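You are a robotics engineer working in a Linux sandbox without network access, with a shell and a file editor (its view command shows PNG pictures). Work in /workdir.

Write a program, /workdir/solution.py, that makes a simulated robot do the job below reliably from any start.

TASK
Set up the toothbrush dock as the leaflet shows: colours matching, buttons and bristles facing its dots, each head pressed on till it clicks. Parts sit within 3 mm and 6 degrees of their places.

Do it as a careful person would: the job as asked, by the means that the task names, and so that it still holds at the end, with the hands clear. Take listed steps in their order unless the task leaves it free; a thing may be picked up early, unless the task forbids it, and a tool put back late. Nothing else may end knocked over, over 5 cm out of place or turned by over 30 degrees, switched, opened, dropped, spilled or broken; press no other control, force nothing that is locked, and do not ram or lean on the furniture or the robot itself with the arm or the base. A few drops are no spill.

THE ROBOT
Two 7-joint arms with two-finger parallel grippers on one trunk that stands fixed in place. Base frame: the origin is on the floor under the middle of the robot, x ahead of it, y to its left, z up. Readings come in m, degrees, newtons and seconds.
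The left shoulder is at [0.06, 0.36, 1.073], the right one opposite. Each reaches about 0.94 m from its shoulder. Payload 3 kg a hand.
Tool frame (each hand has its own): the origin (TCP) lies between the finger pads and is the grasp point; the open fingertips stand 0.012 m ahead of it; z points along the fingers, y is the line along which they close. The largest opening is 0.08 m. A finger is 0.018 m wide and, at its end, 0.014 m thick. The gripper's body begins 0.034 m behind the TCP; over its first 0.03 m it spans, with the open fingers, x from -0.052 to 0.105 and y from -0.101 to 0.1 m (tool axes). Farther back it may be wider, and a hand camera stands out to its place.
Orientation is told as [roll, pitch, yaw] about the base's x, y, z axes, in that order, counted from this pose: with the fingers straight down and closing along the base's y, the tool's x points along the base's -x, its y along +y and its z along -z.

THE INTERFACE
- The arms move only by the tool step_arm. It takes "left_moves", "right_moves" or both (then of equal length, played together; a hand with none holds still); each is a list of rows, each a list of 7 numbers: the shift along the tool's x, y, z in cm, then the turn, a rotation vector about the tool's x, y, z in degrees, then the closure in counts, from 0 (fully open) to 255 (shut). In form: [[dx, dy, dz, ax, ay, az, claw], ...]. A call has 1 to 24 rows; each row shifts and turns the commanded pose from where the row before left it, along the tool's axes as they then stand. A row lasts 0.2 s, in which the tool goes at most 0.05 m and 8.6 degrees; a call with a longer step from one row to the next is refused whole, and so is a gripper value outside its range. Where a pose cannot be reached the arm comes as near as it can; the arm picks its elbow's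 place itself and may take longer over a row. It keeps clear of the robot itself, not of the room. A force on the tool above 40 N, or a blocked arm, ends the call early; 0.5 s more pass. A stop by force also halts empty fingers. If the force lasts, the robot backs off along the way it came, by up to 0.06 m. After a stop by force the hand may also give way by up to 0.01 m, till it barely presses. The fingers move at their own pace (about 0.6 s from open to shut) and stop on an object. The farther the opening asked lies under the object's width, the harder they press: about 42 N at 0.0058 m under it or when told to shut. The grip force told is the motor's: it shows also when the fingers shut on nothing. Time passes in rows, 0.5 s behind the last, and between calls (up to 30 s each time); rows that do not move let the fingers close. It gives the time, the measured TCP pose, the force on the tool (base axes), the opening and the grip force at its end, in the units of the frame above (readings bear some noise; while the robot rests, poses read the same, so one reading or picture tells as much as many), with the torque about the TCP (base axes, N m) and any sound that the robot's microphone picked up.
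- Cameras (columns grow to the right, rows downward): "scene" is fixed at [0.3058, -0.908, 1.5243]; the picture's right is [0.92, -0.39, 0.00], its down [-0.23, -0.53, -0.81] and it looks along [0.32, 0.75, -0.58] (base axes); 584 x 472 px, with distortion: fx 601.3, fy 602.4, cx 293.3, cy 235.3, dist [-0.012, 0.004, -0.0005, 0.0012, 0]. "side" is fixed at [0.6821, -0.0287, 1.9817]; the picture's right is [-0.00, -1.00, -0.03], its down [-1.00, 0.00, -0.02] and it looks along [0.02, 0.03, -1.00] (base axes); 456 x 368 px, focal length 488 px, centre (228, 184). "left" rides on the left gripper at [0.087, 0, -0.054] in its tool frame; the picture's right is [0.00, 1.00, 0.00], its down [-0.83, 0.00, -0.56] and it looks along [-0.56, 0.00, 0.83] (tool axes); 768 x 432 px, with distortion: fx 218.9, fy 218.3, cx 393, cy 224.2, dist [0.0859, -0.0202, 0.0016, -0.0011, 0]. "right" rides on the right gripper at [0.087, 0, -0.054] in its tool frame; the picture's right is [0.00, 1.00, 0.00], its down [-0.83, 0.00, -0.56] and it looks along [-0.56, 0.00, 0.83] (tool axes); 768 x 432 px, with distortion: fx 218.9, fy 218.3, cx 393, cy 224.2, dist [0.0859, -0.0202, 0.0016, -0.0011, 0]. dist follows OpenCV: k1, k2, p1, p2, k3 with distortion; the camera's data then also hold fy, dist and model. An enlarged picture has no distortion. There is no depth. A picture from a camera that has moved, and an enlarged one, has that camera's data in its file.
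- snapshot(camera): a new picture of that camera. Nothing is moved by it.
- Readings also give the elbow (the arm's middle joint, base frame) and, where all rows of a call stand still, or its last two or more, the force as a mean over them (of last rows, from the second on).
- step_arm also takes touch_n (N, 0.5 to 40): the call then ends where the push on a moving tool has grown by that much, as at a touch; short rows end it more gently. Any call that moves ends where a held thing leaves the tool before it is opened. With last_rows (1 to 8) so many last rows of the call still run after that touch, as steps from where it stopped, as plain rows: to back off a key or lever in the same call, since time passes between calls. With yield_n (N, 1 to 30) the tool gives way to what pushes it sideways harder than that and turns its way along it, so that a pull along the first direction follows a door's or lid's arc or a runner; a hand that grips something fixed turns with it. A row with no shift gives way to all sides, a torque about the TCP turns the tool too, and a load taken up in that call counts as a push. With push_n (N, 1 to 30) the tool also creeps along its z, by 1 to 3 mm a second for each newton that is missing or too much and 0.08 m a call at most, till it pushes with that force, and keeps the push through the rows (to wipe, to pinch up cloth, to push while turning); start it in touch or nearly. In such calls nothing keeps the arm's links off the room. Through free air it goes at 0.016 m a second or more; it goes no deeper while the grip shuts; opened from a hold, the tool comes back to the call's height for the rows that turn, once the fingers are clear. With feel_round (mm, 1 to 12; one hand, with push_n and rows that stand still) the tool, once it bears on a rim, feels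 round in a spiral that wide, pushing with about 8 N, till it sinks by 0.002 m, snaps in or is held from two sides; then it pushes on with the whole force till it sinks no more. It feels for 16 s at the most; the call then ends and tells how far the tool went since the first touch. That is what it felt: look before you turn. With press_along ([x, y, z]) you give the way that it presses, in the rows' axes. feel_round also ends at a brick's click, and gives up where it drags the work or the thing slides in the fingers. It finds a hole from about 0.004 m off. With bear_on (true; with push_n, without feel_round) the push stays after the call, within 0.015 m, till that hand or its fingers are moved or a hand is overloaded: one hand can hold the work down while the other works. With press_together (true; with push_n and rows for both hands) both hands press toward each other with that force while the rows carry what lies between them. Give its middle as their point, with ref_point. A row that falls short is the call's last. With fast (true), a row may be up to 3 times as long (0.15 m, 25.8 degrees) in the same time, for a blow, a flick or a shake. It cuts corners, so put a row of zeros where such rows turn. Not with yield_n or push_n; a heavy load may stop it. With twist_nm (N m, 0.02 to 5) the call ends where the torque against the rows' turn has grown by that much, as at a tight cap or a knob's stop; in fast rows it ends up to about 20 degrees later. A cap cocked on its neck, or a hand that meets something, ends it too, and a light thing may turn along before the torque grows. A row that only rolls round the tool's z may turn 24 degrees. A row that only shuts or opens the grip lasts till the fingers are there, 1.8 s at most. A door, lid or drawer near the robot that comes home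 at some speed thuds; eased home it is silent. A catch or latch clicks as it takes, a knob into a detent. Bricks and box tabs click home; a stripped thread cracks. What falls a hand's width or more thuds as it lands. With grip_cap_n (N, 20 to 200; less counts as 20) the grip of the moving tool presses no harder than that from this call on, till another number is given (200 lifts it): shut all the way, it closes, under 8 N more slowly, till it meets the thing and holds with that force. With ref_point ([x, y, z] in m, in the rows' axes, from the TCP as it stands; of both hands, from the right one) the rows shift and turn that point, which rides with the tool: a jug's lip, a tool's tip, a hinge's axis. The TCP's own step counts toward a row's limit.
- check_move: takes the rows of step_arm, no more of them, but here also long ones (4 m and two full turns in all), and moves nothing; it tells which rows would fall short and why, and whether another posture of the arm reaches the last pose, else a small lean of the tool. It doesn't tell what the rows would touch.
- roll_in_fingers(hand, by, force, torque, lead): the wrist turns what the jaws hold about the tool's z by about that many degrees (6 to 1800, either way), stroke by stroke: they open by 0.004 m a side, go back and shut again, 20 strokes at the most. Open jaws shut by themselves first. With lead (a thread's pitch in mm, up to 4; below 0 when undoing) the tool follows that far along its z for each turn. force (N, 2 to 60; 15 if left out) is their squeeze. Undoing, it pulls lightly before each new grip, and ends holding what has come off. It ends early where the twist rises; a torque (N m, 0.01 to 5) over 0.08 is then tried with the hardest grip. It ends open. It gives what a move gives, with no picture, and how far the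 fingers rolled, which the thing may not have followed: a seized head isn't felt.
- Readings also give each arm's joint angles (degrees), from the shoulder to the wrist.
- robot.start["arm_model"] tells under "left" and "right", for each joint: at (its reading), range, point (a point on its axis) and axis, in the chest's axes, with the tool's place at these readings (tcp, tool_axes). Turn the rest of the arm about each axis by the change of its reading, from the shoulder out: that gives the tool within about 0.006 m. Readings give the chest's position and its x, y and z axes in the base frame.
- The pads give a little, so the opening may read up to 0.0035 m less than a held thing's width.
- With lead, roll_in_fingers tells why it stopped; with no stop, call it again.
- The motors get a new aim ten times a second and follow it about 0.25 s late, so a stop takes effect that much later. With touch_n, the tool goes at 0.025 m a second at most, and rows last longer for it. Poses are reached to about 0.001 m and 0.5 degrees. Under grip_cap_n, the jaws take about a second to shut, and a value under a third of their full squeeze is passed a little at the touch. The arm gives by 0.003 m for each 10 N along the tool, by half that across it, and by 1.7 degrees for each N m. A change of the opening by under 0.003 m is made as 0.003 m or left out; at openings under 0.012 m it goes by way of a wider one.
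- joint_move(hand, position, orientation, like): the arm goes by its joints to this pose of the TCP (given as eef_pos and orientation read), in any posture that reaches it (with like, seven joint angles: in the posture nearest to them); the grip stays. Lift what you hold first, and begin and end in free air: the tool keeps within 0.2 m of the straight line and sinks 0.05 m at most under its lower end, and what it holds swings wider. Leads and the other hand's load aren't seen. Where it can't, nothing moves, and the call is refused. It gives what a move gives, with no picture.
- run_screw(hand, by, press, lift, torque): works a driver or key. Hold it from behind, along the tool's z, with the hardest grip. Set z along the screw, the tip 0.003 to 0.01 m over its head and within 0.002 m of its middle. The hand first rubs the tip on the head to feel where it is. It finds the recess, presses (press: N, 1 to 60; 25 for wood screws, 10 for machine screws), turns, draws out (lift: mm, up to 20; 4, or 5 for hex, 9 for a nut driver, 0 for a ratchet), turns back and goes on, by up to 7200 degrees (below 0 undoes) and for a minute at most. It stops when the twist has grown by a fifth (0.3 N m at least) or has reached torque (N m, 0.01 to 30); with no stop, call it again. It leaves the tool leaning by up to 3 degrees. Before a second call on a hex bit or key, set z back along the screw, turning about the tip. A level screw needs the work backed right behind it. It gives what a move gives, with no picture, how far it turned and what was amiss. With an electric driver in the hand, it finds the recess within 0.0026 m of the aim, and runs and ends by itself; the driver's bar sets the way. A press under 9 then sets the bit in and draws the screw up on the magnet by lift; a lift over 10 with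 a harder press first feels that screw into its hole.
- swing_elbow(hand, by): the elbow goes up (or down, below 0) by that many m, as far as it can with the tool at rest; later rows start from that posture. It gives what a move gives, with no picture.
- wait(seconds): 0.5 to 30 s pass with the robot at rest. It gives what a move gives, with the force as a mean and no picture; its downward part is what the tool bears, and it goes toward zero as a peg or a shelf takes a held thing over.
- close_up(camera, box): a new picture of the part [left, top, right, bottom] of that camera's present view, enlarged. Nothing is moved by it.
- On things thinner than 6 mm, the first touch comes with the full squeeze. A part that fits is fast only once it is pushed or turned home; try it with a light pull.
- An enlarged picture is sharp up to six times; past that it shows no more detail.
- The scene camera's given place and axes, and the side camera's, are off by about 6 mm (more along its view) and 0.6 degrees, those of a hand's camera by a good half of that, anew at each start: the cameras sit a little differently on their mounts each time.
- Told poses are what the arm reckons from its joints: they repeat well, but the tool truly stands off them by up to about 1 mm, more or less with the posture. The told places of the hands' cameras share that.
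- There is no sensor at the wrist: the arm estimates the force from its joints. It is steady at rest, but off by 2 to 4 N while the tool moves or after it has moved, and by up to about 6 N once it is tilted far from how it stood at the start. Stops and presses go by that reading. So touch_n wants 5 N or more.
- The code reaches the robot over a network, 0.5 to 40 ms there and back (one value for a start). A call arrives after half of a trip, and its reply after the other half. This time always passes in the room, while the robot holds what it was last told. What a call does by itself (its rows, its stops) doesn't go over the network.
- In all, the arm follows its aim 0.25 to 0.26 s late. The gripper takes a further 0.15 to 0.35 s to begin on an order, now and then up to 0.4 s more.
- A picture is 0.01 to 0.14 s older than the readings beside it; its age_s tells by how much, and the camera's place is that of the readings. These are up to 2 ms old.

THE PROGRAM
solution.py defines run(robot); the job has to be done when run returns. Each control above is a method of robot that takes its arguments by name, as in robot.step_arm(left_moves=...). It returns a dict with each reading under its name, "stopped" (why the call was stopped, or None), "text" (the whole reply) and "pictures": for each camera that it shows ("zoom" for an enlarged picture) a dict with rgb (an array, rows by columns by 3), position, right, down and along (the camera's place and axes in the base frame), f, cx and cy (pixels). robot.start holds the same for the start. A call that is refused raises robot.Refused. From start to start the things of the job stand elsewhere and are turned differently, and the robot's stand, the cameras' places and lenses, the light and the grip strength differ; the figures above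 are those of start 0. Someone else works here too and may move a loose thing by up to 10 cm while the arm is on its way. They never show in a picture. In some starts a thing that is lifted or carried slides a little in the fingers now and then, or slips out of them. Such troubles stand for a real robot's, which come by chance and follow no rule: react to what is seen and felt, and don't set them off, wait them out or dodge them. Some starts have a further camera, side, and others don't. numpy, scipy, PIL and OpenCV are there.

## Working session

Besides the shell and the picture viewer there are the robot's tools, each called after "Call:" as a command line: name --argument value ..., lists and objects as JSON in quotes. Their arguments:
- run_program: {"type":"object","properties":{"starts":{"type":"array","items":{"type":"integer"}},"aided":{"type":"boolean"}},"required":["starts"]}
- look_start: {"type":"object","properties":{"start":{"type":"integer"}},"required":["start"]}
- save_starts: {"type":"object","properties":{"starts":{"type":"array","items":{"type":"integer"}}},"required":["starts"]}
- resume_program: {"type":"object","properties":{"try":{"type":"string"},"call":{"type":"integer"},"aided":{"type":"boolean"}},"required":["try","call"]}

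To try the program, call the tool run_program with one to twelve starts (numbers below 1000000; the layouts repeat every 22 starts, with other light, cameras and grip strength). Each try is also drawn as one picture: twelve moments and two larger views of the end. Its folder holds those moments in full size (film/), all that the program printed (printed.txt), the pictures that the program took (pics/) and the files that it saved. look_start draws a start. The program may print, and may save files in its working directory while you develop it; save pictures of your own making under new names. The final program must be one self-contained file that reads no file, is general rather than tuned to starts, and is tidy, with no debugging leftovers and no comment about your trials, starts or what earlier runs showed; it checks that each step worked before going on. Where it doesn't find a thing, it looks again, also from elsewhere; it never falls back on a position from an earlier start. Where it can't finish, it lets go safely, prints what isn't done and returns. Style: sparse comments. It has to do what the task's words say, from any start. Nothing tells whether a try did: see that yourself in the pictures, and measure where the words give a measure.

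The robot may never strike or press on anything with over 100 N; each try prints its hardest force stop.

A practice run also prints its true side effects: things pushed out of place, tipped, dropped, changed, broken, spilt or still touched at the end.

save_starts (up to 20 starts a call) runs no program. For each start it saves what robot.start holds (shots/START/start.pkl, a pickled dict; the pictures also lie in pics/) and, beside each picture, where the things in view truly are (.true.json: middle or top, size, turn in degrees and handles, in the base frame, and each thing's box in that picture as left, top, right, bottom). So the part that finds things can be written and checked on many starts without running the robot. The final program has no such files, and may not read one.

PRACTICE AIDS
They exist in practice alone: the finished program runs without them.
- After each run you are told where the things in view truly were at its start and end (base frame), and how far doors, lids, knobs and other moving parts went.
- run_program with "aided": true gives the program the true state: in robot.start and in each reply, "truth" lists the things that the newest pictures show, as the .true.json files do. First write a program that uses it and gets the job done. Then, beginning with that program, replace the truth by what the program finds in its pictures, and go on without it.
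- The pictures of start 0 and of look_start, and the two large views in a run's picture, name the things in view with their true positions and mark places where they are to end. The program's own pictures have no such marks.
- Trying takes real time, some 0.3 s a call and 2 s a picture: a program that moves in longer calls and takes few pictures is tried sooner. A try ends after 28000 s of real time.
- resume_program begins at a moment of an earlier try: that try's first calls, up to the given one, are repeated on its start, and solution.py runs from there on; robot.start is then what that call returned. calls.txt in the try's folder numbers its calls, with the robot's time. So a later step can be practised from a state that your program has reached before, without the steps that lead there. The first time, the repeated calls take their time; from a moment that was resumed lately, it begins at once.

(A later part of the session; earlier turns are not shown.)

```bash
cd /workdir && cat src/a_base.py src/e_plan.py
```

```text
"""Sets up the toothbrush dock: handles, marker rings, brush heads, then the sand timer.

Poses are 4x4 matrices in metres. A part's frame has its origin in the foot, z along
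its axis and x towards its button or bristles. The dock's frame lies in the mouth of
the middle hole, with x towards the dots and y towards the timer's hole.
"""
import collections
import contextlib
import itertools
import re

import cv2
import numpy as np
from scipy.ndimage import gaussian_filter1d, maximum_filter1d
from scipy.optimize import least_squares
from scipy.spatial import ConvexHull, cKDTree
from scipy.spatial.transform import Rotation

MM = 0.001
X, Y, Z = np.eye(3)
FINGERS_DOWN = np.diag([-1.0, 1.0, -1.0])
CAMERA_PLACE = np.array([0.087, 0.0, -0.054])


class Trouble(Exception):
    """A step did not work out and may be tried again."""


def turn(axis, degrees):
    return cv2.Rodrigues(np.radians(degrees) * np.asarray(axis, float))[0]


def pose(place=(0, 0, 0), axes=np.eye(3)):
    T = np.eye(4)
    T[:3, :3], T[:3, 3] = axes, place
    return T


def inverse(T):
    return pose(-T[:3, 3] @ T[:3, :3], T[:3, :3].T)


def apply(T, points):
    return np.asarray(points) @ T[:3, :3].T + T[:3, 3]


def raised(T, by):
    return pose(by * Z) @ T


def level_with(T, other):
    return raised(T, other[2, 3] - T[2, 3])


def unit(v):
    return v / np.maximum(np.linalg.norm(v, axis=-1, keepdims=True), 1e-12)


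def wrap(degrees):
    return (degrees + 180) % 360 - 180


def bearing(v):
    return float(np.degrees(np.arctan2(v[1], v[0])))


def angle(a, b):
    return float(np.degrees(np.arccos(np.clip(unit(a) @ unit(b), -1, 1))))


def gap(A, B):
    """Distance and angle between two poses."""
    cosine = (np.trace(A[:3, :3].T @ B[:3, :3]) - 1) / 2
    return np.linalg.norm(A[:3, 3] - B[:3, 3]), float(np.degrees(np.arccos(np.clip(cosine, -1, 1))))


def near(A, B, metres, degrees):
    distance, turned_by = gap(A, B)
    return distance < metres and turned_by < degrees


def swing(a, b):
    """Rotation vector, in degrees, that takes direction a to b the shortest way."""
    return unit(np.cross(a, b)) * angle(a, b)


def excess(value, limit, scale):
    return (np.maximum(value - limit, 0) / scale) ** 2


def shortfall(value, wanted, scale):
    return excess(wanted, value, scale)


def hand_axes(heading, tilt=0.0):
    """The camera trails the heading; a tilt points the fingers along the heading."""
    return turn(Z, heading) @ turn(Y, -tilt) @ FINGERS_DOWN


def told_camera(picture):
    u, _, vt = np.linalg.svd(np.array([picture[k] for k in ("right", "down", "along")]).T)
    return pose(picture["position"], u @ vt)


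class Arm:
    def __init__(self, robot, name):
        self.robot, self.name = robot, name
        self.side = 1 if name == "left" else -1
        joint = robot.start["arm_model"][name]["point"][0]
        self.shoulder = np.array(robot.start["chest position"]) + joint
        self.load = self.held = self.gripped = None
        self.clicked = False
        self.read(robot.start)
        self.aim, self.opening = self.pose, self.width
        self.lens = robot.snapshot(camera=name)["pictures"][name]
        self.camera = inverse(self.pose) @ told_camera(self.lens)
        self.mount, self.gains = np.zeros(6), np.ones(3, np.float32)
        self.rest = pose((0.45, 0.38 * self.side, 1.08), hand_axes(0))
        self.table = None

    @property
    def body(self):
        """Points of the hand and of what it holds, in the tool's frame."""
        return HAND.cloud if self.load is None else np.vstack([HAND.cloud, apply(self.held, self.load.shape.cloud)])

    def read(self, reply):
        told = Rotation.from_euler("xyz", reply[self.name + "_orientation"], degrees=True)
        self.pose = pose(reply[self.name + "_eef_pos"], told.as_matrix() @ FINGERS_DOWN)
        self.width = reply[self.name + "_grip_width"]
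        self.force = np.array(reply[self.name + "_force"])
        self.joints = reply[self.name + "_joint angles"]
        self.clicked |= bool(re.search("heard.*(snap|click)", reply["text"]))
        if self.load:
            self.load.pose = self.pose @ self.held

    def twist(self, T):
        """Degrees from the middle of the wrist's range, and the heading at that middle."""
        R, away = T[..., :3, :3] @ FINGERS_DOWN, T[..., :3, 3] - self.shoulder
        heading = np.degrees(np.arctan2(R[..., 1, 0] - R[..., 0, 1], R[..., 0, 0] + R[..., 1, 1]))
        middle = np.degrees(np.arctan2(away[..., 1], away[..., 0])) - 45 * self.side
        return wrap(heading - middle), middle

    def wrist(self, T):
        along, flange = T[..., :3, 2], T[..., :3, 3] - 0.207 * T[..., :3, 2]
        back = self.shoulder - flange
        return flange + 0.088 * unit(back - along * (back * along).sum(-1, keepdims=True))

    def forearm(self, T):
        wrist = self.wrist(T)
        return wrist + np.outer([0, 0.05, 0.1, 0.15, 0.2], unit(self.shoulder + 0.1 * Z - wrist))

    def strain(self, T):
        """A cost that grows towards the limits of the arm and is endless beyond them."""
        stretch = np.linalg.norm(self.wrist(T) - self.shoulder, axis=-1)
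        tilt = np.degrees(np.arccos(np.clip(-T[..., 2, 2], -1, 1)))
        twist = np.abs(self.twist(T)[0]) + np.maximum(tilt - 25, 0)
        cost = excess(stretch, 0.67, 0.03) + excess(twist, 135, 18) + excess(tilt, 40, 15)
        return np.where((stretch > 0.715) | (twist > 160) | (tilt > 63), np.inf, cost)

    def eased(self, T):
        """The pose, drawn towards the shoulder if the arm would have to stretch."""
        for _ in range(20):
            if np.linalg.norm(self.wrist(T) - self.shoulder) > 0.693:
                T = pose(0.01 * unit((self.shoulder - T[:3, 3]) * (1, 1, 0))) @ T
        return T

    def split(self, T):
        return np.r_[T[:3, 3], swing(-Z, T[:3, 2]), sum(self.twist(T))]

    def between(self, A, B, step, swivel):
        a, b = self.split(A), self.split(B)
        degrees = np.linalg.norm(b[3:6] - a[3:6]) + abs(b[6] - a[6])
        n = max(1, int(np.ceil(max(np.linalg.norm(b[:3] - a[:3]) / step, degrees / swivel))))
        return [pose(q[:3], turn(q[3:6], 1) @ hand_axes(q[6])) for q in np.linspace(a, b, n + 1)[1:]]

    def path(self, goals, step, swivel):
        return [T for A, B in zip(goals, goals[1:]) for T in self.between(A, B, step, swivel)]

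    def rows(self, poses):
        claw = int(np.clip(round(255 * (1 - self.opening / 0.08)), 0, 255))
        steps = [inverse(A) @ B for A, B in zip([self.aim] + poses, poses)]
        return [[*(100 * D[:3, 3]).tolist(), *Rotation.from_matrix(D[:3, :3]).as_rotvec(degrees=True).tolist(), claw]
                for D in steps]

    def play(self, poses, **options):
        """Runs the poses as rows; tells whether they all ran."""
        for i in range(0, len(poses), 24):
            batch = poses[i:i + 24]
            try:
                reply = self.robot.step_arm(**{self.name + "_moves": self.rows(batch)}, **options)
            except self.robot.Refused as refusal:
                raise Trouble(f"a move was refused: {refusal}") from refusal
            self.read(reply)
            passed = self.path([self.aim, *batch], 0.2 * MM, 1) if reply["stopped"] else batch[-1:]
            self.aim = min(passed, key=lambda T: np.dot(gap(T, self.pose), (1, MM)))
            if self.load and self.width < 2.5 * MM:
                lost, self.load = self.load, None
                raise Trouble(f"the {lost} slipped out")
            if reply["stopped"]:
                return False
        return True

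    def move(self, *goals, step=0.03, **options):
        poses = self.path([self.aim, *goals], step, 7.5)
        return self.play(poses + poses[-1:], **options)

    def reach(self, T, **options):
        """A short move that makes up for the offset between aim and pose."""
        return self.move(T @ inverse(self.pose) @ self.aim, **options)

    def lower(self, T, touch=7):
        """Goes down to the pose or to a touch, and gives the height that is left."""
        for attempt in range(4):
            before = self.pose[2, 3]
            if self.reach(T, step=0.006, touch_n=touch) or (attempt and before - self.pose[2, 3] < 1.5 * MM):
                break
        return self.pose[2, 3] - T[2, 3]

    def raise_elbow(self):
        """Keeps the elbow from wandering out sideways over many moves."""
        if abs(self.joints[2]) > 20:
            with contextlib.suppress(self.robot.Refused):
                self.read(self.robot.swing_elbow(hand=self.name, by=0.3))

    def grip(self, opening):
        self.opening = opening
        self.play([self.aim])

    def look(self, points=None):
        """An enlarged picture round the points, or a wide one."""
        lens = self.lens
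        size = np.array(lens["rgb"].shape[1::-1])
        middle, half = size * [0.51, 0.47], size / 3
        if points is not None:
            local = apply(inverse(self.pose @ self.camera), points)
            local[:, 2] = np.maximum(local[:, 2], 0.6 * np.linalg.norm(local[:, :2], axis=1))
            matrix = np.array([[lens["f"], 0, lens["cx"]], [0, lens.get("fy", lens["f"]), lens["cy"]], [0, 0, 1]])
            distortion = np.array(lens.get("dist", np.zeros(5)))
            pixels = cv2.projectPoints(local, np.zeros(3), np.zeros(3), matrix, distortion)[0]
            low, high = pixels.min((0, 1)), pixels.max((0, 1))
            middle, half = (low + high) / 2, np.clip((high - low) / 2 + 9, size / 14, size / 2)
        middle = np.clip(middle, half, size - half)
        frame = [int(v) for v in (*(middle - half), *(middle + half))]
        return View(self, self.robot.close_up(camera=self.name, box=frame)["pictures"]["zoom"])


# Height of the grip on the part's axis, width there, and opening for the approach, in millimetres.
GRIPS = {"dock": (-1, 27, 34), "handle": (116, 22, 34), "ring": (4, 20, 31),
         "head": (71, 11.5, 25), "timer": (80, 25.5, 38)}
LYING_GRIPS = {"handle": [(98, 24, 38), (108, 23, 37), (70, 26, 40), (35, 26, 40)], "ring": [(4, 20, 31)],
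               "head": [(72, 12.5, 30), (48, 7, 24), (8, 15.5, 29)],
               "timer": [(60, 25, 38), (83, 25.5, 38), (35, 25, 38)]}
TILTS = {"dock": (12,), "handle": (12, 25), "ring": (12, 24), "head": (12, 25), "timer": (15, 28, 40)}
Grasp = collections.namedtuple("Grasp", "cost hand width opening")
Choice = collections.namedtuple("Choice", "cost arm start grasp goal")


def box_gaps(boxes, points):
    """The distance from each box to the nearest of the points."""
    beyond = (np.maximum(np.maximum(low - points, points - high), 0) for low, high in boxes.transpose(0, 2, 1))
    return np.sqrt([np.einsum("ni,ni->n", b, b).min(initial=1) for b in beyond])


def spun(T, by=10):
    return [T @ pose(axes=turn(Z, spin)) for spin in range(0, 360, by)]


class Space:
    """The room that the known things leave free."""
    CELL, MARGIN = 4 * MM, 28 * MM

    def __init__(self, scene, without=()):
        self.scene = scene
        self.points = np.vstack([np.empty((0, 3))] + [apply(T, shape.cloud) for shape, T in scene.things(without)])
        self.tree = cKDTree(self.points)
        heights = np.full((250, 500), scene.table + TRAY_FLOOR)
        np.maximum.at(heights, self.cells(self.points), self.points[:, 2])
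        self.heights = cv2.dilate(heights, cv2.getStructuringElement(cv2.MORPH_ELLIPSE, (9, 9)))

    def cells(self, points):
        return tuple(np.clip((points[:, :2] - (0.3, -1)) / self.CELL, 0, (249, 499)).astype(int).T)

    def safe_height(self, T, body):
        """The least height of a hand so placed at which the body's points clear all things."""
        points = apply(T, body)
        return T[2, 3] + (self.heights[self.cells(points)] - points[:, 2]).max() + self.MARGIN

    def above(self, T, body):
        return raised(T, max(self.safe_height(T, body) - T[2, 3], 0))

    def route(self, arm, goal):
        """Hand poses that rise, cross and sink, no higher than the things on the way ask for."""
        line, body = [arm.aim] + arm.between(arm.aim, goal, 0.025, 7), arm.body
        needed = maximum_filter1d([self.safe_height(T, body) for T in line], 3)
        needed = np.maximum(needed, [T[2, 3] for T in line])
        if arm.load is None and np.linalg.norm(goal[:2, 3] - arm.aim[:2, 3]) > 0.04:
            needed = np.maximum(needed, self.scene.table + 0.19)
        heights = np.minimum(np.maximum.accumulate(needed), np.maximum.accumulate(needed[::-1])[::-1])
        crossing = [raised(T, z - T[2, 3]) for T, z in zip(line, heights)]
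        return crossing[:1] + crossing + crossing[-1:] + [goal]

    def crowding(self, T, width, opening):
        """A cost for how near the hand comes to things while it opens or shuts here."""
        boxes = hand_boxes(opening)
        lowest = T[2, 3] + (boxes * T[2, :3, None]).min(2).sum(1) - self.scene.floor(T[:3, 3])
        if lowest[:6].min() < 0.3 * MM or lowest[6:].min() < 8 * MM:
            return np.inf
        boxes[:3, 1, 0], boxes[3:6, 1, 1] = width / 2, -width / 2
        gaps = box_gaps(boxes, apply(inverse(T), self.points[self.tree.query_ball_point(apply(T, -0.1 * Z), 0.2)]))
        least = min(gaps[:6].min(), gaps[6:].min() - 3 * MM)
        return shortfall(least, 10 * MM, 5 * MM) if least > MM else np.inf

    def blocks_view(self, T, place):
        eye = apply(T, CAMERA_PLACE)
        ray = place + np.outer(np.arange(0.012, np.linalg.norm(eye - place), 0.003), unit(eye - place))
        return self.tree.query(ray, distance_upper_bound=0.004)[0].min(initial=1) < 0.004

    def costs(self, arms, part, poses, grasp, loaded):
        """For each arm and each pose of the part, the cost of holding it there with this grasp."""
        hands = np.array(poses) @ grasp.hand
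        found = np.array([arm.strain(hands) for arm in arms])
        body = np.vstack([HAND.cloud, apply(inverse(grasp.hand), part.shape.cloud)])
        for i in np.flatnonzero(np.isfinite(found).any(0)):
            found[:, i] += self.crowding(hands[i], grasp.width, grasp.opening)
            if np.isfinite(found[:, i]).any():
                over = self.above(hands[i], body)
                eye = hands[i] if loaded else raised(hands[i], 0.05)
                found[:, i] += 1.5 * self.blocks_view(eye, apply(poses[i], part.shape.middle * [1, 1, not loaded]))
                for k, arm in enumerate(arms):
                    room = self.tree.query(arm.forearm(hands[i]), distance_upper_bound=0.1)[0].min()
                    found[k, i] += arm.strain(over) + (shortfall(room, 0.09, 0.02) if room > 0.068 else np.inf)
        return found


def upright_ways(part):
    """Cost, pose in the part's frame, width and opening of each grasp on a standing part."""
    height, width, opening = np.array(GRIPS[part.kind]) * MM
    places = [(0, side * HOLE_PITCH / 2, height) for side in (1, -1)] if part.kind == "dock" else [height * Z]
    headings = {"handle": range(0, 360, 10), "head": (0, 180), "dock": (0, 180)}.get(part.kind, [180])
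    tilts = [0] + [sign * tilt for tilt in TILTS[part.kind] for sign in (1, -1)]
    asides = (0, 4, -4) if part.kind == "ring" else [0]
    for place, heading, tilt, aside in itertools.product(places, headings, tilts, asides):
        cost = 0.15 * abs(aside) + (tilt / (13 if part.kind in ("ring", "dock") else 22)) ** 2
        if part.kind in ("handle", "head"):
            # The camera should see the button or the bristles.
            cost += min(excess(abs(heading - 180), 35, 22), 2.5)
        yield cost, pose(place, hand_axes(heading, tilt)) @ pose(aside * MM * X), width, opening


def lying_ways(part):
    down, cloud = bearing(-part.pose[2, :3]), part.shape.cloud
    for rank, (height, width, opening) in enumerate(np.array(LYING_GRIPS[part.kind]) * MM):
        depths = cloud[np.abs(cloud[:, 2] - height) < 3 * MM, 0]
        for (flip, sign), tilt in itertools.product(((0, 1), (180, -1)), (45, 52, 60, 75, 90, 105, 120)):
            hand = pose(((depths.min() + depths.max()) / 2, 0, height), hand_axes(down + flip, sign * tilt))
            if box_gaps(PALM * MM, apply(inverse(hand), cloud)).min() > 3 * MM:
                yield 0.4 * rank, hand, width, opening


def grasps(part, floor):
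    """The ways to hold the part with the fingertips clear of what it rests on, cheapest first."""
    bottom, found = max(part.points[:, 2].min(), floor), []
    for cost, hand, width, opening in upright_ways(part) if part.upright else lying_ways(part):
        hand = part.pose @ hand
        lift = max(bottom + 1.5 * MM - apply(hand, np.array([(9, 0, 12), (-9, 0, 12)]) * MM)[:, 2].min(), 0)
        found.append(Grasp(cost + 100 * lift, inverse(part.pose) @ raised(hand, lift), width, opening))
    if part.kind != "dock":
        found += [grasp._replace(cost=grasp.cost + 1.5, opening=grasp.width + 5.5 * MM) for grasp in found]
    return sorted(found, key=lambda grasp: grasp.cost)


def choose(scene, arms, part, goals, without=()):
    """The best arm, grasp and goal for taking the part to one of the goals, or None."""
    if not goals:
        return None
    starts = spun(part.pose) if part.kind in ("ring", "timer") and part.upright else [part.pose]
    here, there = (Space(scene, [part, *without, *scene.hosts(T)]) for T in (part.pose, goals[0]))
    best = Choice(np.inf, None, None, None, None)
    for grasp in grasps(part, scene.floor(part.middle)):
        if grasp.cost >= best.cost:
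            break
        taking = here.costs(arms, part, starts, grasp, False)
        if taking.min() + grasp.cost >= best.cost:
            continue
        putting = there.costs(arms, part, goals, grasp, True)
        takes, puts = np.array(starts) @ grasp.hand, np.array(goals) @ grasp.hand
        taking += [3 * sum(near(T, bad, 0.008, 25) for bad in part.failed_grasps) for T in takes]
        for arm, take, put in zip(arms, taking, putting):
            twists = arm.twist(takes)[0]
            detour = np.abs(twists - arm.twist(arm.aim)[0]) / 300 + np.linalg.norm(part.middle - arm.aim[:3, 3])
            total = grasp.cost + (take + detour)[:, None] + put + np.abs(twists[:, None] - arm.twist(puts)[0]) / 500
            i, k = np.unravel_index(total.argmin(), total.shape)
            if total[i, k] < best.cost:
                best = Choice(total[i, k], arm, starts[i], grasp, goals[k])
    return best if best.arm else None


def free_spots(scene, arms, part):
    """Roomy spots of the table or the trays, best first."""
    right, left = (T[1, 3] for T in scene.trays)
    xs, ys = np.arange(scene.front + 0.05, 0.82, 0.015), np.arange(right - 0.12, left + 0.12, 0.015)
    spots = np.array(box(xs, ys, [scene.table + 0.1]))
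    others = np.vstack([p.points for p in [scene.dock, *scene.parts] if p.pose is not None and p is not part])
    room = cKDTree(Space(scene, [part]).points[:, :2]).query(spots[:, :2])[0]
    cost = np.where(room > 0.022, shortfall(room, 0.04, 0.012), np.inf)
    cost += shortfall(cKDTree(others[:, :2]).query(spots[:, :2])[0], 0.12, 0.035)
    cost += shortfall(spots[:, 0], scene.front + 0.09, 0.03) + 3 * np.linalg.norm(spots - part.middle, axis=1)
    for arm in arms:
        strain = arm.strain(np.array([pose(spot, hand_axes(-45 * arm.side)) for spot in spots]))
        cost += strain if arm.load else np.minimum(strain, 2)
    while np.isfinite(cost.min()):
        spot = spots[cost.argmin()]
        yield np.array([*spot[:2], scene.floor(spot)])
        cost[np.linalg.norm(spots - spot, axis=1) < 0.06] = np.inf


def standing_places(scene, arms, part):
    return [T for spot in itertools.islice(free_spots(scene, arms, part), 6) for T in spun(pose(spot), 20)]


def lying_places(scene, arms, part, axes):
    """Poses in which the part would lie free, turned about the vertical from these axes."""
    around = cKDTree(Space(scene, [part]).points[:, :2])
    for spot, heading in itertools.product(itertools.islice(free_spots(scene, arms, part), 16), range(0, 360, 30)):
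        T = pose(spot, turn(Z, heading) @ axes) @ pose(-part.shape.middle)
        points = apply(T, part.shape.cloud)
        if around.query(points[:, :2])[0].min() > 0.01 and points[:, 0].min() > scene.front + 0.03:
            yield raised(T, spot[2] + 1.5 * MM - points[:, 2].min())


def handy_places(scene, arms, part, goals):
    """Places to lay a lying part from which it could be taken to one of the goals."""
    def handy(T):
        laid = Part(part.kind, part.colour)
        laid.pose = T
        return choose(scene, arms, laid, goals, [part])

    axis = part.pose[:3, 2]
    level = turn(swing(axis, axis * (1, 1, 0)), 1) @ part.pose[:3, :3]
    return list(itertools.islice(filter(handy, lying_places(scene, arms, part, level)), 12))


def dock_places(scene, arms):
    """Poses, best first, in which the dock stands free with its holes in easy reach of both arms."""
    z, reach = scene.table + DOCK_HEIGHT, pose((0, 0, 0.19), hand_axes(180))
    poses = np.array([pose((x, y, z), turn(Z, heading)) for x in np.arange(scene.front + 0.06, 0.76, 0.01)
                      for y in np.arange(-0.2, 0.2, 0.01) for heading in range(-45, 46, 15)])
    cost = sum(np.minimum(arm.strain(poses @ pose((0, y * HOLE_PITCH, 0)) @ reach), 6) for arm in arms for y in (-2, 1))
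    outline = np.array(slab(42, 125, 16, (0, 0)))[::4] * MM + 6 * MM * X
    outline = np.vstack([outline, np.array(box((-36, 48), range(-100, 101, 20), [0])) * MM])
    points = (outline @ poses[:, :3, :3].transpose(0, 2, 1) + poses[:, None, :3, 3])[..., :2]
    room = cKDTree(Space(scene, [scene.dock]).points[:, :2]).query(points, distance_upper_bound=0.06)[0].min(1)
    inside = points[..., 0].min(1) - scene.front
    cost += shortfall(room, 0.04, 0.02) + shortfall(inside, 0.07, 0.035) + np.abs(poses[:, 1, 0]) / 2
    usable = (room > 0.011) & (inside > 0.015)
    return [poses[i] for i in np.argsort(cost) if usable[i] and scene.tray_at(poses[i, :3, 3]) is None][:20]
```

```bash
cd /workdir && cat src/f_job.py
```

```text
STEPS = ([("handle", hole) for hole in range(4)] + [(kind, hole) for kind in ("ring", "head") for hole in (3, 2, 1, 0)]
         + [("timer", 4)])
# Heights over the seat in millimetres: of the rim, of a free way in, and below which the part counts as in.
ENTRIES = {"handle": (22, 0, 9), "timer": (22, 0, 9), "ring": (8, 0, 2.5), "head": (21, 12, 18)}
IN_HAND = {"handle": (1, 0.4, 0.6, 0.5, 1, 0.3), "timer": (1, 0.4, 0.6, 0.5, 1, 0.3),
           "ring": (1, 0.4, 0.1, 0.2, 0.2, 0.2), "head": (1, 0.4, 0.6, 0.7, 1.5, 1)}
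# How much better a part has to fit elsewhere in the fingers to count as having slid.
SLIDE_MARGINS = {"handle": 0.02, "timer": 0.05, "ring": 0.16, "head": 0.14}
# The hands' x, y, heading and tilt for each round of looking over the table.
SURVEYS = [[(0.66, 0.36, 0, -15), (0.66, 0.2, 0, -15), (0.62, 0, 0, -15),
            (0.62, -0.05, 0, -15), (0.66, -0.3, 0, -15), (0.66, -0.56, 0, -15)],
           [(0.7, 0.3, 0, -30), (0.68, 0.08, -100, -20), (0.68, -0.12, 100, -20), (0.7, -0.42, 0, -30)],
           [(0.56, 0.3, 0, 0), (0.66, 0.1, -160, -10), (0.66, -0.2, 160, -10), (0.56, -0.42, 0, 0)]]


class Job:
    def __init__(self, robot):
        self.arms = [Arm(robot, "left"), Arm(robot, "right")]
        self.scene = Scene()

    @property
    def holder(self):
        return next((arm for arm in self.arms if arm.load), None)

    def follow(self, arm, goal):
        route = Space(self.scene, [arm.load]).route(arm, goal)
        # A steep hand draws the elbow sideways fast, so it goes in short legs.
        leg = 5 if max(angle(T[:3, 2], -Z) for T in route) > 30 else len(route)
        for i in range(0, len(route), leg):
            arrived = arm.move(*route[i:i + leg])
            arm.raise_elbow()
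            if not arrived:
                raise Trouble(f"the {arm.name} hand was stopped on its way")
        if not near(arm.pose, goal, 0.004, 1.5):
            arm.aim = arm.pose
            arm.move(goal)
        if not near(arm.pose, goal, 0.015, 5):
            arm.aim = arm.pose
            raise Trouble(f"the {arm.name} hand does not get there")

    def park(self, arm):
        if gap(arm.aim, arm.rest)[0] > 0.01:
            self.follow(arm, arm.rest)

    def come_in(self, arm):
        """Feels the way up and inwards for a hand that stands out at the side, among unknown things."""
        for x, z in ((0.54, 1.15), (0.6, 1.2), (0.48, 1.25), (0.54, 1.3)):
            if abs(arm.aim[1, 3]) < 0.46:
                return
            way = [pose((x, y, z), arm.aim[:3, :3]) for y in (arm.aim[1, 3], 0.45 * arm.side)]
            if not arm.move(*way, touch_n=10):
                arm.move(pose(0.015 * arm.side * Y) @ arm.aim)

    def travel(self, arm, goal):
        for other in self.arms:
            if other is not arm:
                self.park(other)
        self.follow(arm, goal)

    def hover(self, arm, T):
        self.travel(arm, Space(self.scene, [arm.load]).above(T, arm.body))

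    def view_from(self, arm, T, points=None):
        self.hover(arm, arm.eased(T))
        return arm.look(points)

    def look_round(self, places):
        views = []
        for x, y, heading, tilt in places:
            arm = self.arms[int(y < 0)]
            if arm.load is None and arm.opening < 0.08:
                self.hover(arm, arm.eased(raised(arm.aim, max(1.0 - arm.aim[2, 3], 0))))
                arm.grip(0.08)
            views.append(self.view_from(arm, pose((x, y, 1.07), hand_axes(heading, tilt))))
        return views

    def calibrate(self, arm):
        dock, views = self.scene.dock.pose, []
        place = (min(dock[0, 3] - 0.07, 0.66), dock[1, 3] + 0.04 * arm.side, dock[2, 3] + 0.18)
        for heading, tilt in ((0, -20), (0, 25), (-120 * arm.side, 0), (45 * arm.side, 0)):
            views.append(self.view_from(arm, pose(place, hand_axes(heading, tilt)), self.scene.dock.points))
        for spread in ((5, 5, 4, 0.5, 0.5, 1.5), (1, 1, 1, 0.3, 0.3, 0.5)):
            fits = [Fit(DOCK_FACE, dock, [view], spread) for view in views]
            dock, misfit = calibrate(arm, fits, dock)
        if misfit > 0.8 or min(fit.support for fit in fits) < 0.45:
            arm.mount = np.zeros(6)
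            raise Trouble("the views of the dock do not agree")
        self.scene.dock.pose, arm.table = dock, dock[2, 3] - DOCK_HEIGHT

    def survey(self):
        """Finds all things anew, from further places as long as some are missing."""
        scene, views = self.scene, []
        carried = [arm.load for arm in self.arms]
        for places, least in zip(SURVEYS, (0.52, 0.48, 0.4)):
            views += self.look_round(places)
            for arm in self.arms:
                scene.balance(arm, views)
            try:
                scene.read_dock(views)
                for arm in self.arms[::-1]:
                    if arm.table is None:
                        self.calibrate(arm)
                scene.table = np.mean([arm.table for arm in self.arms])
                for arm in self.arms:
                    arm.mount[:3] += (arm.table - scene.table) * arm.camera[2, :3]
                    arm.table = scene.table
                scene.dock.pose[2, 3] = scene.table + DOCK_HEIGHT
                scene.read_table(views)
            except Trouble:
                if places is SURVEYS[-1]:
                    raise
                continue
            scene.read_parts(views, least, carried)
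            if all(part.pose is not None for part in scene.parts):
                return

    def locate(self, arm, part):
        """Takes a close look at a part that should lie below the hand."""
        view = arm.look(part.points)
        if part.kind == "dock":
            fit = self.scene.fit_dock(part.pose, [view], 3)
        else:
            fit = self.scene.fit(part, part.pose, [view], 2.5, 0.7)
            if fit.quality < 0.7:
                askew = self.scene.fit(part, part.pose, [view], 4, 3, 7)
                fit = askew if askew.quality > fit.quality + 0.12 else fit
        if fit.quality < 0.45:
            part.not_at.append(part.middle)
            raise Trouble(f"the {part} is not where it was")
        part.adopt(fit)

    def pick(self, part, goals, lift=0.024):
        """Takes the part in a way that suits one of the goals and gives that choice, or None if there is no way."""
        for looks in range(6):
            choice = choose(self.scene, self.arms, part, goals)
            if choice is None:
                return None
            arm, take = choice.arm, choice.start @ choice.grasp.hand
            known = looks and (part.front_known or not part.upright)
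            if known and near(level_with(take, arm.aim), arm.aim, 0.012, 25):
                break
            self.hover(arm, take)
            if known and looks > 2:
                break
            arm.grip(choice.grasp.opening)
            self.locate(arm, part)
            if not part.front_known and part.upright:
                part.pose = part.pose @ pose(axes=turn(Z, 110))
        else:
            raise Trouble(f"no clear view of the {part}")
        part.pose = choice.start
        if arm.opening != choice.grasp.opening:
            arm.grip(choice.grasp.opening)
        arm.reach(level_with(take, arm.pose))
        arm.lower(raised(take, 0.012))
        if arm.lower(take) < 2.5 * MM:
            arm.grip(0)
            if -4.5 * MM < arm.width - choice.grasp.width < 3 * MM:
                arm.load, arm.held, part.hole = part, inverse(arm.pose) @ part.pose, None
                arm.held[1, 3] -= apply(arm.held, choice.grasp.hand[:3, 3])[1]
                if part.kind == "dock":
                    # The walls of its holes set the dock square to the fingers.
                    arm.held = pose(axes=turn(swing(arm.held[:3, 2], -Z), 1)) @ arm.held
                arm.gripped = arm.held
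                arm.move(raised(arm.aim, lift), step=0.008)
                return choice
            if arm.width < 0.7 * choice.grasp.width:
                part.not_at.append(part.middle)
            arm.grip(choice.grasp.opening)
        part.failed_grasps.append(take)
        raise Trouble(f"the {part} was not gripped")

    def fit_load(self, arm, view):
        """Finds how the part sits in the fingers, also after it has slid."""
        part, T = arm.load, view.hand @ arm.gripped
        screens, spread = self.scene.screens(part, T), IN_HAND[part.kind]
        best = unmoved = Fit(part.shape, T, [view], spread, part.hue, view.hand, screens)
        for pivots in ((0,), (9, -9)):
            for slide, pivot in itertools.product((0, 4, 9, 15, 23, -5), pivots):
                guess = raised(view.hand @ pose(axes=turn(Y, pivot)) @ arm.gripped, -slide * MM)
                fit = Fit(part.shape, guess, [view], (1.2, 0.6, 2.2, 1, 3.5, spread[5]), part.hue, view.hand, screens)
                if fit.quality > max(best.quality, unmoved.quality + SLIDE_MARGINS[part.kind]):
                    best = fit
            if best.quality > 0.7:
                break
        if best.quality < 0.35:
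            raise Trouble(f"the {part} cannot be made out in the fingers")
        part.pose = (with_front(part, best) if part.kind != "timer" and part.front_known else best).pose
        arm.held = inverse(view.hand) @ part.pose
        if best is not unmoved or part.kind == "handle":
            arm.gripped = arm.held

    def fit_seat(self, kind, hole, view):
        scene = self.scene
        if kind in SEAT_HEIGHTS:
            handle = scene.occupant("handle", hole)
            screens = scene.screens(handle, handle.pose)
            fit = Fit(handle.shape, handle.pose, [view], (1.5, 1.5, 0.01, 0.01, 0.01, 0.01), handle.hue, None, screens)
            if fit.support < 0.45:
                raise Trouble(f"the {handle} is not where it was")
            handle.pose = fit.pose
        else:
            fit = scene.fit_dock(scene.dock.pose, [view], 1.5)
            if fit.support < 0.45:
                raise Trouble("the dock is not where it was")
            scene.move_dock(fit.pose)

    def look_at_seat(self, arm, part, hole):
        wide, deep = (0.012, 0.025) if part.kind in SEAT_HEIGHTS else (0.04, 0)
        around = apply(self.scene.seat(part.kind, hole), box((-wide, wide), (-wide, wide), (-deep, 0.025)))
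        return arm.look(np.vstack([part.points, around]))

    def press(self, arm):
        """Pushes the held head down in small steps until it clicks."""
        unloaded, start = arm.force[2], arm.pose[2, 3]
        while not arm.clicked and arm.force[2] - unloaded < 32 and start - arm.aim[2, 3] < 0.055:
            if not arm.move(raised(arm.aim, -2.5 * MM)):
                break
        arm.move(level_with(arm.aim, arm.pose))
        return arm.clicked

    def press_again(self, part, hole):
        """A head stays on its shaft once it is there, since a pull would lift the handle with it."""
        choice = self.pick(part, [self.scene.seat("head", hole)], lift=0)
        if choice is None:
            raise Trouble("there is no way to press the head on")
        arm = choice.arm
        arm.reach(level_with(choice.goal @ inverse(arm.held), arm.pose))
        arm.clicked = False
        self.press(arm)
        self.release(arm, choice.grasp.opening)
        self.verify(arm, part, hole)

    def release(self, arm, opening):
        arm.load = None
        arm.grip(opening)
        self.hover(arm, arm.aim)

    def insert(self, arm, hole, choice):
        scene, part = self.scene, arm.load
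        rim, free, inside = np.array(ENTRIES[part.kind]) * MM
        spin = pose(axes=scene.seat(part.kind, hole)[:3, :3].T @ choice.goal[:3, :3])

        def target(height):
            return raised(scene.seat(part.kind, hole) @ spin, height) @ inverse(arm.held)

        def line_up():
            view = self.look_at_seat(arm, part, hole)
            self.fit_load(arm, view)
            self.fit_seat(part.kind, hole, view)
            room = Space(scene, [part, *scene.hosts(part.pose)]).crowding(target(0), arm.width, arm.width + 3 * MM)
            if np.isinf(room + arm.strain(target(0))):
                raise Trouble(f"the {part} sits badly in the fingers")

        def pressed_on():
            if not self.press(arm):
                self.fit_load(arm, self.look_at_seat(arm, part, hole))
            return arm.clicked or arm.pose[2, 3] < target(inside)[2, 3]

        self.hover(arm, target(0))
        line_up()
        arm.reach(level_with(target(0), arm.pose))
        for shift in ((0, 0), (0, 0), (1, 0), (-1, 0), (0, 1), (0, -1), (2, 0), (-2, 0)):
            if arm.lower(target(rim + 5 * MM)) > 3 * MM:
                raise Trouble(f"the {part} met something on its way down")
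            line_up()
            aside = pose(np.r_[1.2 * MM * arm.pose[:2, :2] @ shift, 0])
            arm.reach(aside @ target(rim + 3 * MM))
            arm.clicked = False
            height = free + arm.lower(aside @ target(free), 6)
            if height < inside and (part.kind != "head" or pressed_on()):
                break
            if abs(height - rim) < 4 * MM:
                # A touch on the rim tells the part's true height in the fingers.
                arm.gripped = arm.held = inverse(arm.pose) @ raised(part.pose, rim - height)
            arm.move(raised(arm.aim, max(target(rim + 6 * MM)[2, 3] - arm.pose[2, 3], 0)), step=0.006)
        else:
            raise Trouble(f"the {part} does not go in")
        self.release(arm, choice.grasp.opening)
        if part.kind == "head" and not arm.clicked:
            raise Trouble("the head did not click")
        self.verify(arm, part, hole)

    def verify(self, arm, part, hole):
        """Looks whether a part that was let go sits as it should."""
        scene = self.scene
        part.pose = scene.seat(part.kind, hole)
        for _ in range(2):
            view = self.look_at_seat(arm, part, hole)
            self.fit_seat(part.kind, hole, view)
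            seat = scene.seat(part.kind, hole)
            seated, high = (scene.fit(part, raised(seat, up), [view], 0.7, 0.5) for up in (0, 8 * MM))
            fit = high if high.quality > seated.quality + 0.08 else seated
            if fit.front_known and fit.quality >= 0.35:
                break
            self.hover(arm, seat @ pose(0.15 * Z, hand_axes(180)))
        part.pose, part.front_known = fit.pose, fit.front_known
        facing = fit.front_known and angle(fit.pose[:3, 0], seat[:3, 0]) < (3.5 if part.kind == "handle" else 6)
        if fit.quality < 0.35 or gap(fit.pose, seat)[0] > 2.8 * MM or not facing:
            raise Trouble(f"the {part} does not sit right")
        part.hole, part.pose = hole, pose((*fit.pose[:2, 3], seat[2, 3]), seat[:3, :3])

    def put_down(self, arm, goals):
        """Stands the held part on the best of these poses."""
        part = arm.load
        if not goals:
            raise Trouble(f"there is no room for the {part}")
        space, hand = Space(self.scene, [part]), inverse(arm.held)
        ways = [Grasp(cost, hand, arm.width, arm.width + more * MM) for cost, more in ((0, 14), (1.5, 6))]
        landings = [raised(T, 2 * MM) for T in goals]
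        costs = np.array([way.cost + space.costs([arm], part, landings, way, True)[0] for way in ways])
        i, k = np.unravel_index((costs + np.arange(len(goals)) / 30).argmin(), costs.shape)
        grasp, goal = ways[i], goals[k]
        if np.isinf(costs.min()):
            level = pose(goal[:3, 3], hand_axes(arm.twist(goal)[1])) @ arm.held
            goal = raised(level, goal[2, 3] - apply(level, part.shape.cloud)[:, 2].min())
        self.hover(arm, goal @ grasp.hand)
        if part.kind != "dock":
            with contextlib.suppress(Trouble):
                self.fit_load(arm, arm.look(part.points))
        target = goal @ inverse(arm.held)
        arm.reach(level_with(target, arm.pose))
        if arm.lower(raised(target, -0.001), 15 if part.kind == "dock" else 5) > 0.008:
            raise Trouble(f"something is in the way of the {part}")
        self.release(arm, grasp.opening if part.kind != "dock" else GRIPS["dock"][2] * MM)
        part.pose = goal
        self.locate(arm, part)

    def shift(self, part, goals):
        """Brings the part to one of the goals, and tells whether there was a way."""
        choice = self.pick(part, goals)
        if choice:
            self.put_down(choice.arm, [choice.goal] + goals)
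        return choice is not None

    def set_aside(self, part):
        return self.shift(part, standing_places(self.scene, self.arms, part))

    def make_way(self, part, goals):
        """Stands a lying part up, or else moves the part or a neighbour of it to a better place."""
        scene = self.scene
        if not part.upright:
            goals = standing_places(scene, self.arms, part)
            if self.shift(part, goals):
                return
            goals = handy_places(scene, self.arms, part, goals)
            if self.shift(part, goals):
                return
        loose = [p for p in scene.parts if p is not part and p.hole is None and p.pose is not None]
        nearest = sorted(loose, key=lambda p: np.linalg.norm(p.middle - part.middle))[:4]
        for group in itertools.chain(*(itertools.combinations(nearest, n) for n in (1, 2))):
            if choose(scene, self.arms, part, goals, group) and self.set_aside(group[0]):
                return
        if not any(self.set_aside(p) for p in [part, *nearest[:2]]):
            raise Trouble(f"there is no way to take the {part}")

    def place_dock(self):
        scene = self.scene
        goals = dock_places(scene, self.arms)
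        if not goals or any(near(scene.dock.pose, T, 0.015, 10) for T in goals[:5]):
            return
        choice = self.pick(scene.dock, goals[:1]) or self.pick(scene.dock, goals)
        if choice:
            self.put_down(choice.arm, [choice.goal])

    def install(self, kind, hole):
        scene = self.scene
        for _ in range(6):
            seat = scene.seat(kind, hole)
            goals = [seat] if kind in ("handle", "head") else spun(seat)
            parts = [p for p in scene.parts if p.kind == kind and p.hole is None and p.pose is not None
                     and (p.colour is None or p.colour == scene.colours[hole])]
            if not parts:
                raise Trouble(f"a {kind} is missing")
            parts.sort(key=lambda p: (not p.upright, np.linalg.norm(p.middle - seat[:3, 3])))
            if kind == "head" and scene.hosts(parts[0].pose):
                return self.press_again(parts[0], hole)
            for part in parts:
                choice = (part.upright or kind == "timer") and self.pick(part, goals)
                if choice:
                    return self.insert(choice.arm, hole, choice)
            self.make_way(parts[0], goals)
        raise Trouble(f"no {kind} can be brought to its place")

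    def empty_hands(self):
        arm = self.holder
        if arm is None:
            return
        arm.grip(0)
        if arm.load.kind == "dock":
            return self.put_down(arm, dock_places(self.scene, self.arms))
        with contextlib.suppress(Trouble):
            self.fit_load(arm, arm.look(arm.load.points))
        self.put_down(arm, standing_places(self.scene, self.arms, arm.load))

    def recover(self):
        """Frees the hands and looks over the table again."""
        with contextlib.suppress(Trouble):
            self.empty_hands()
        if self.holder is None or self.holder.load.kind != "dock":
            self.survey()
        self.empty_hands()

    def persist(self, step, *arguments):
        for attempt in range(7):
            try:
                if attempt:
                    self.recover()
                return step(*arguments)
            except Trouble as trouble:
                print(f"Trouble: {trouble}.")
        raise Trouble("giving up")

    def undone(self):
        return [(kind, hole) for kind, hole in STEPS if not self.scene.occupant(kind, hole)]

    def work(self):
        for arm in self.arms:
            self.come_in(arm)
        self.persist(self.survey)
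        self.persist(self.place_dock)
        for kind, hole in STEPS:
            self.persist(self.install, kind, hole)

    def withdraw(self):
        with contextlib.suppress(Trouble):
            self.empty_hands()
        for arm in self.arms:
            with contextlib.suppress(Trouble):
                if arm.load:
                    arm.lower(raised(arm.pose, self.scene.table - arm.load.points[:, 2].min()), 15)
                    self.release(arm, min(arm.width + 0.012, 0.08))
        for arm in self.arms:
            with contextlib.suppress(Trouble):
                self.park(arm)


def run(robot):
    job = Job(robot)
    try:
        job.work()
    except Exception as error:
        print(f"Stopped: {error}.")
    job.withdraw()
    missing = ", ".join(f"{kind} at hole {hole + 1}" for kind, hole in job.undone())
    print(f"Not done: {missing}." if missing else "The dock is set up.")
```

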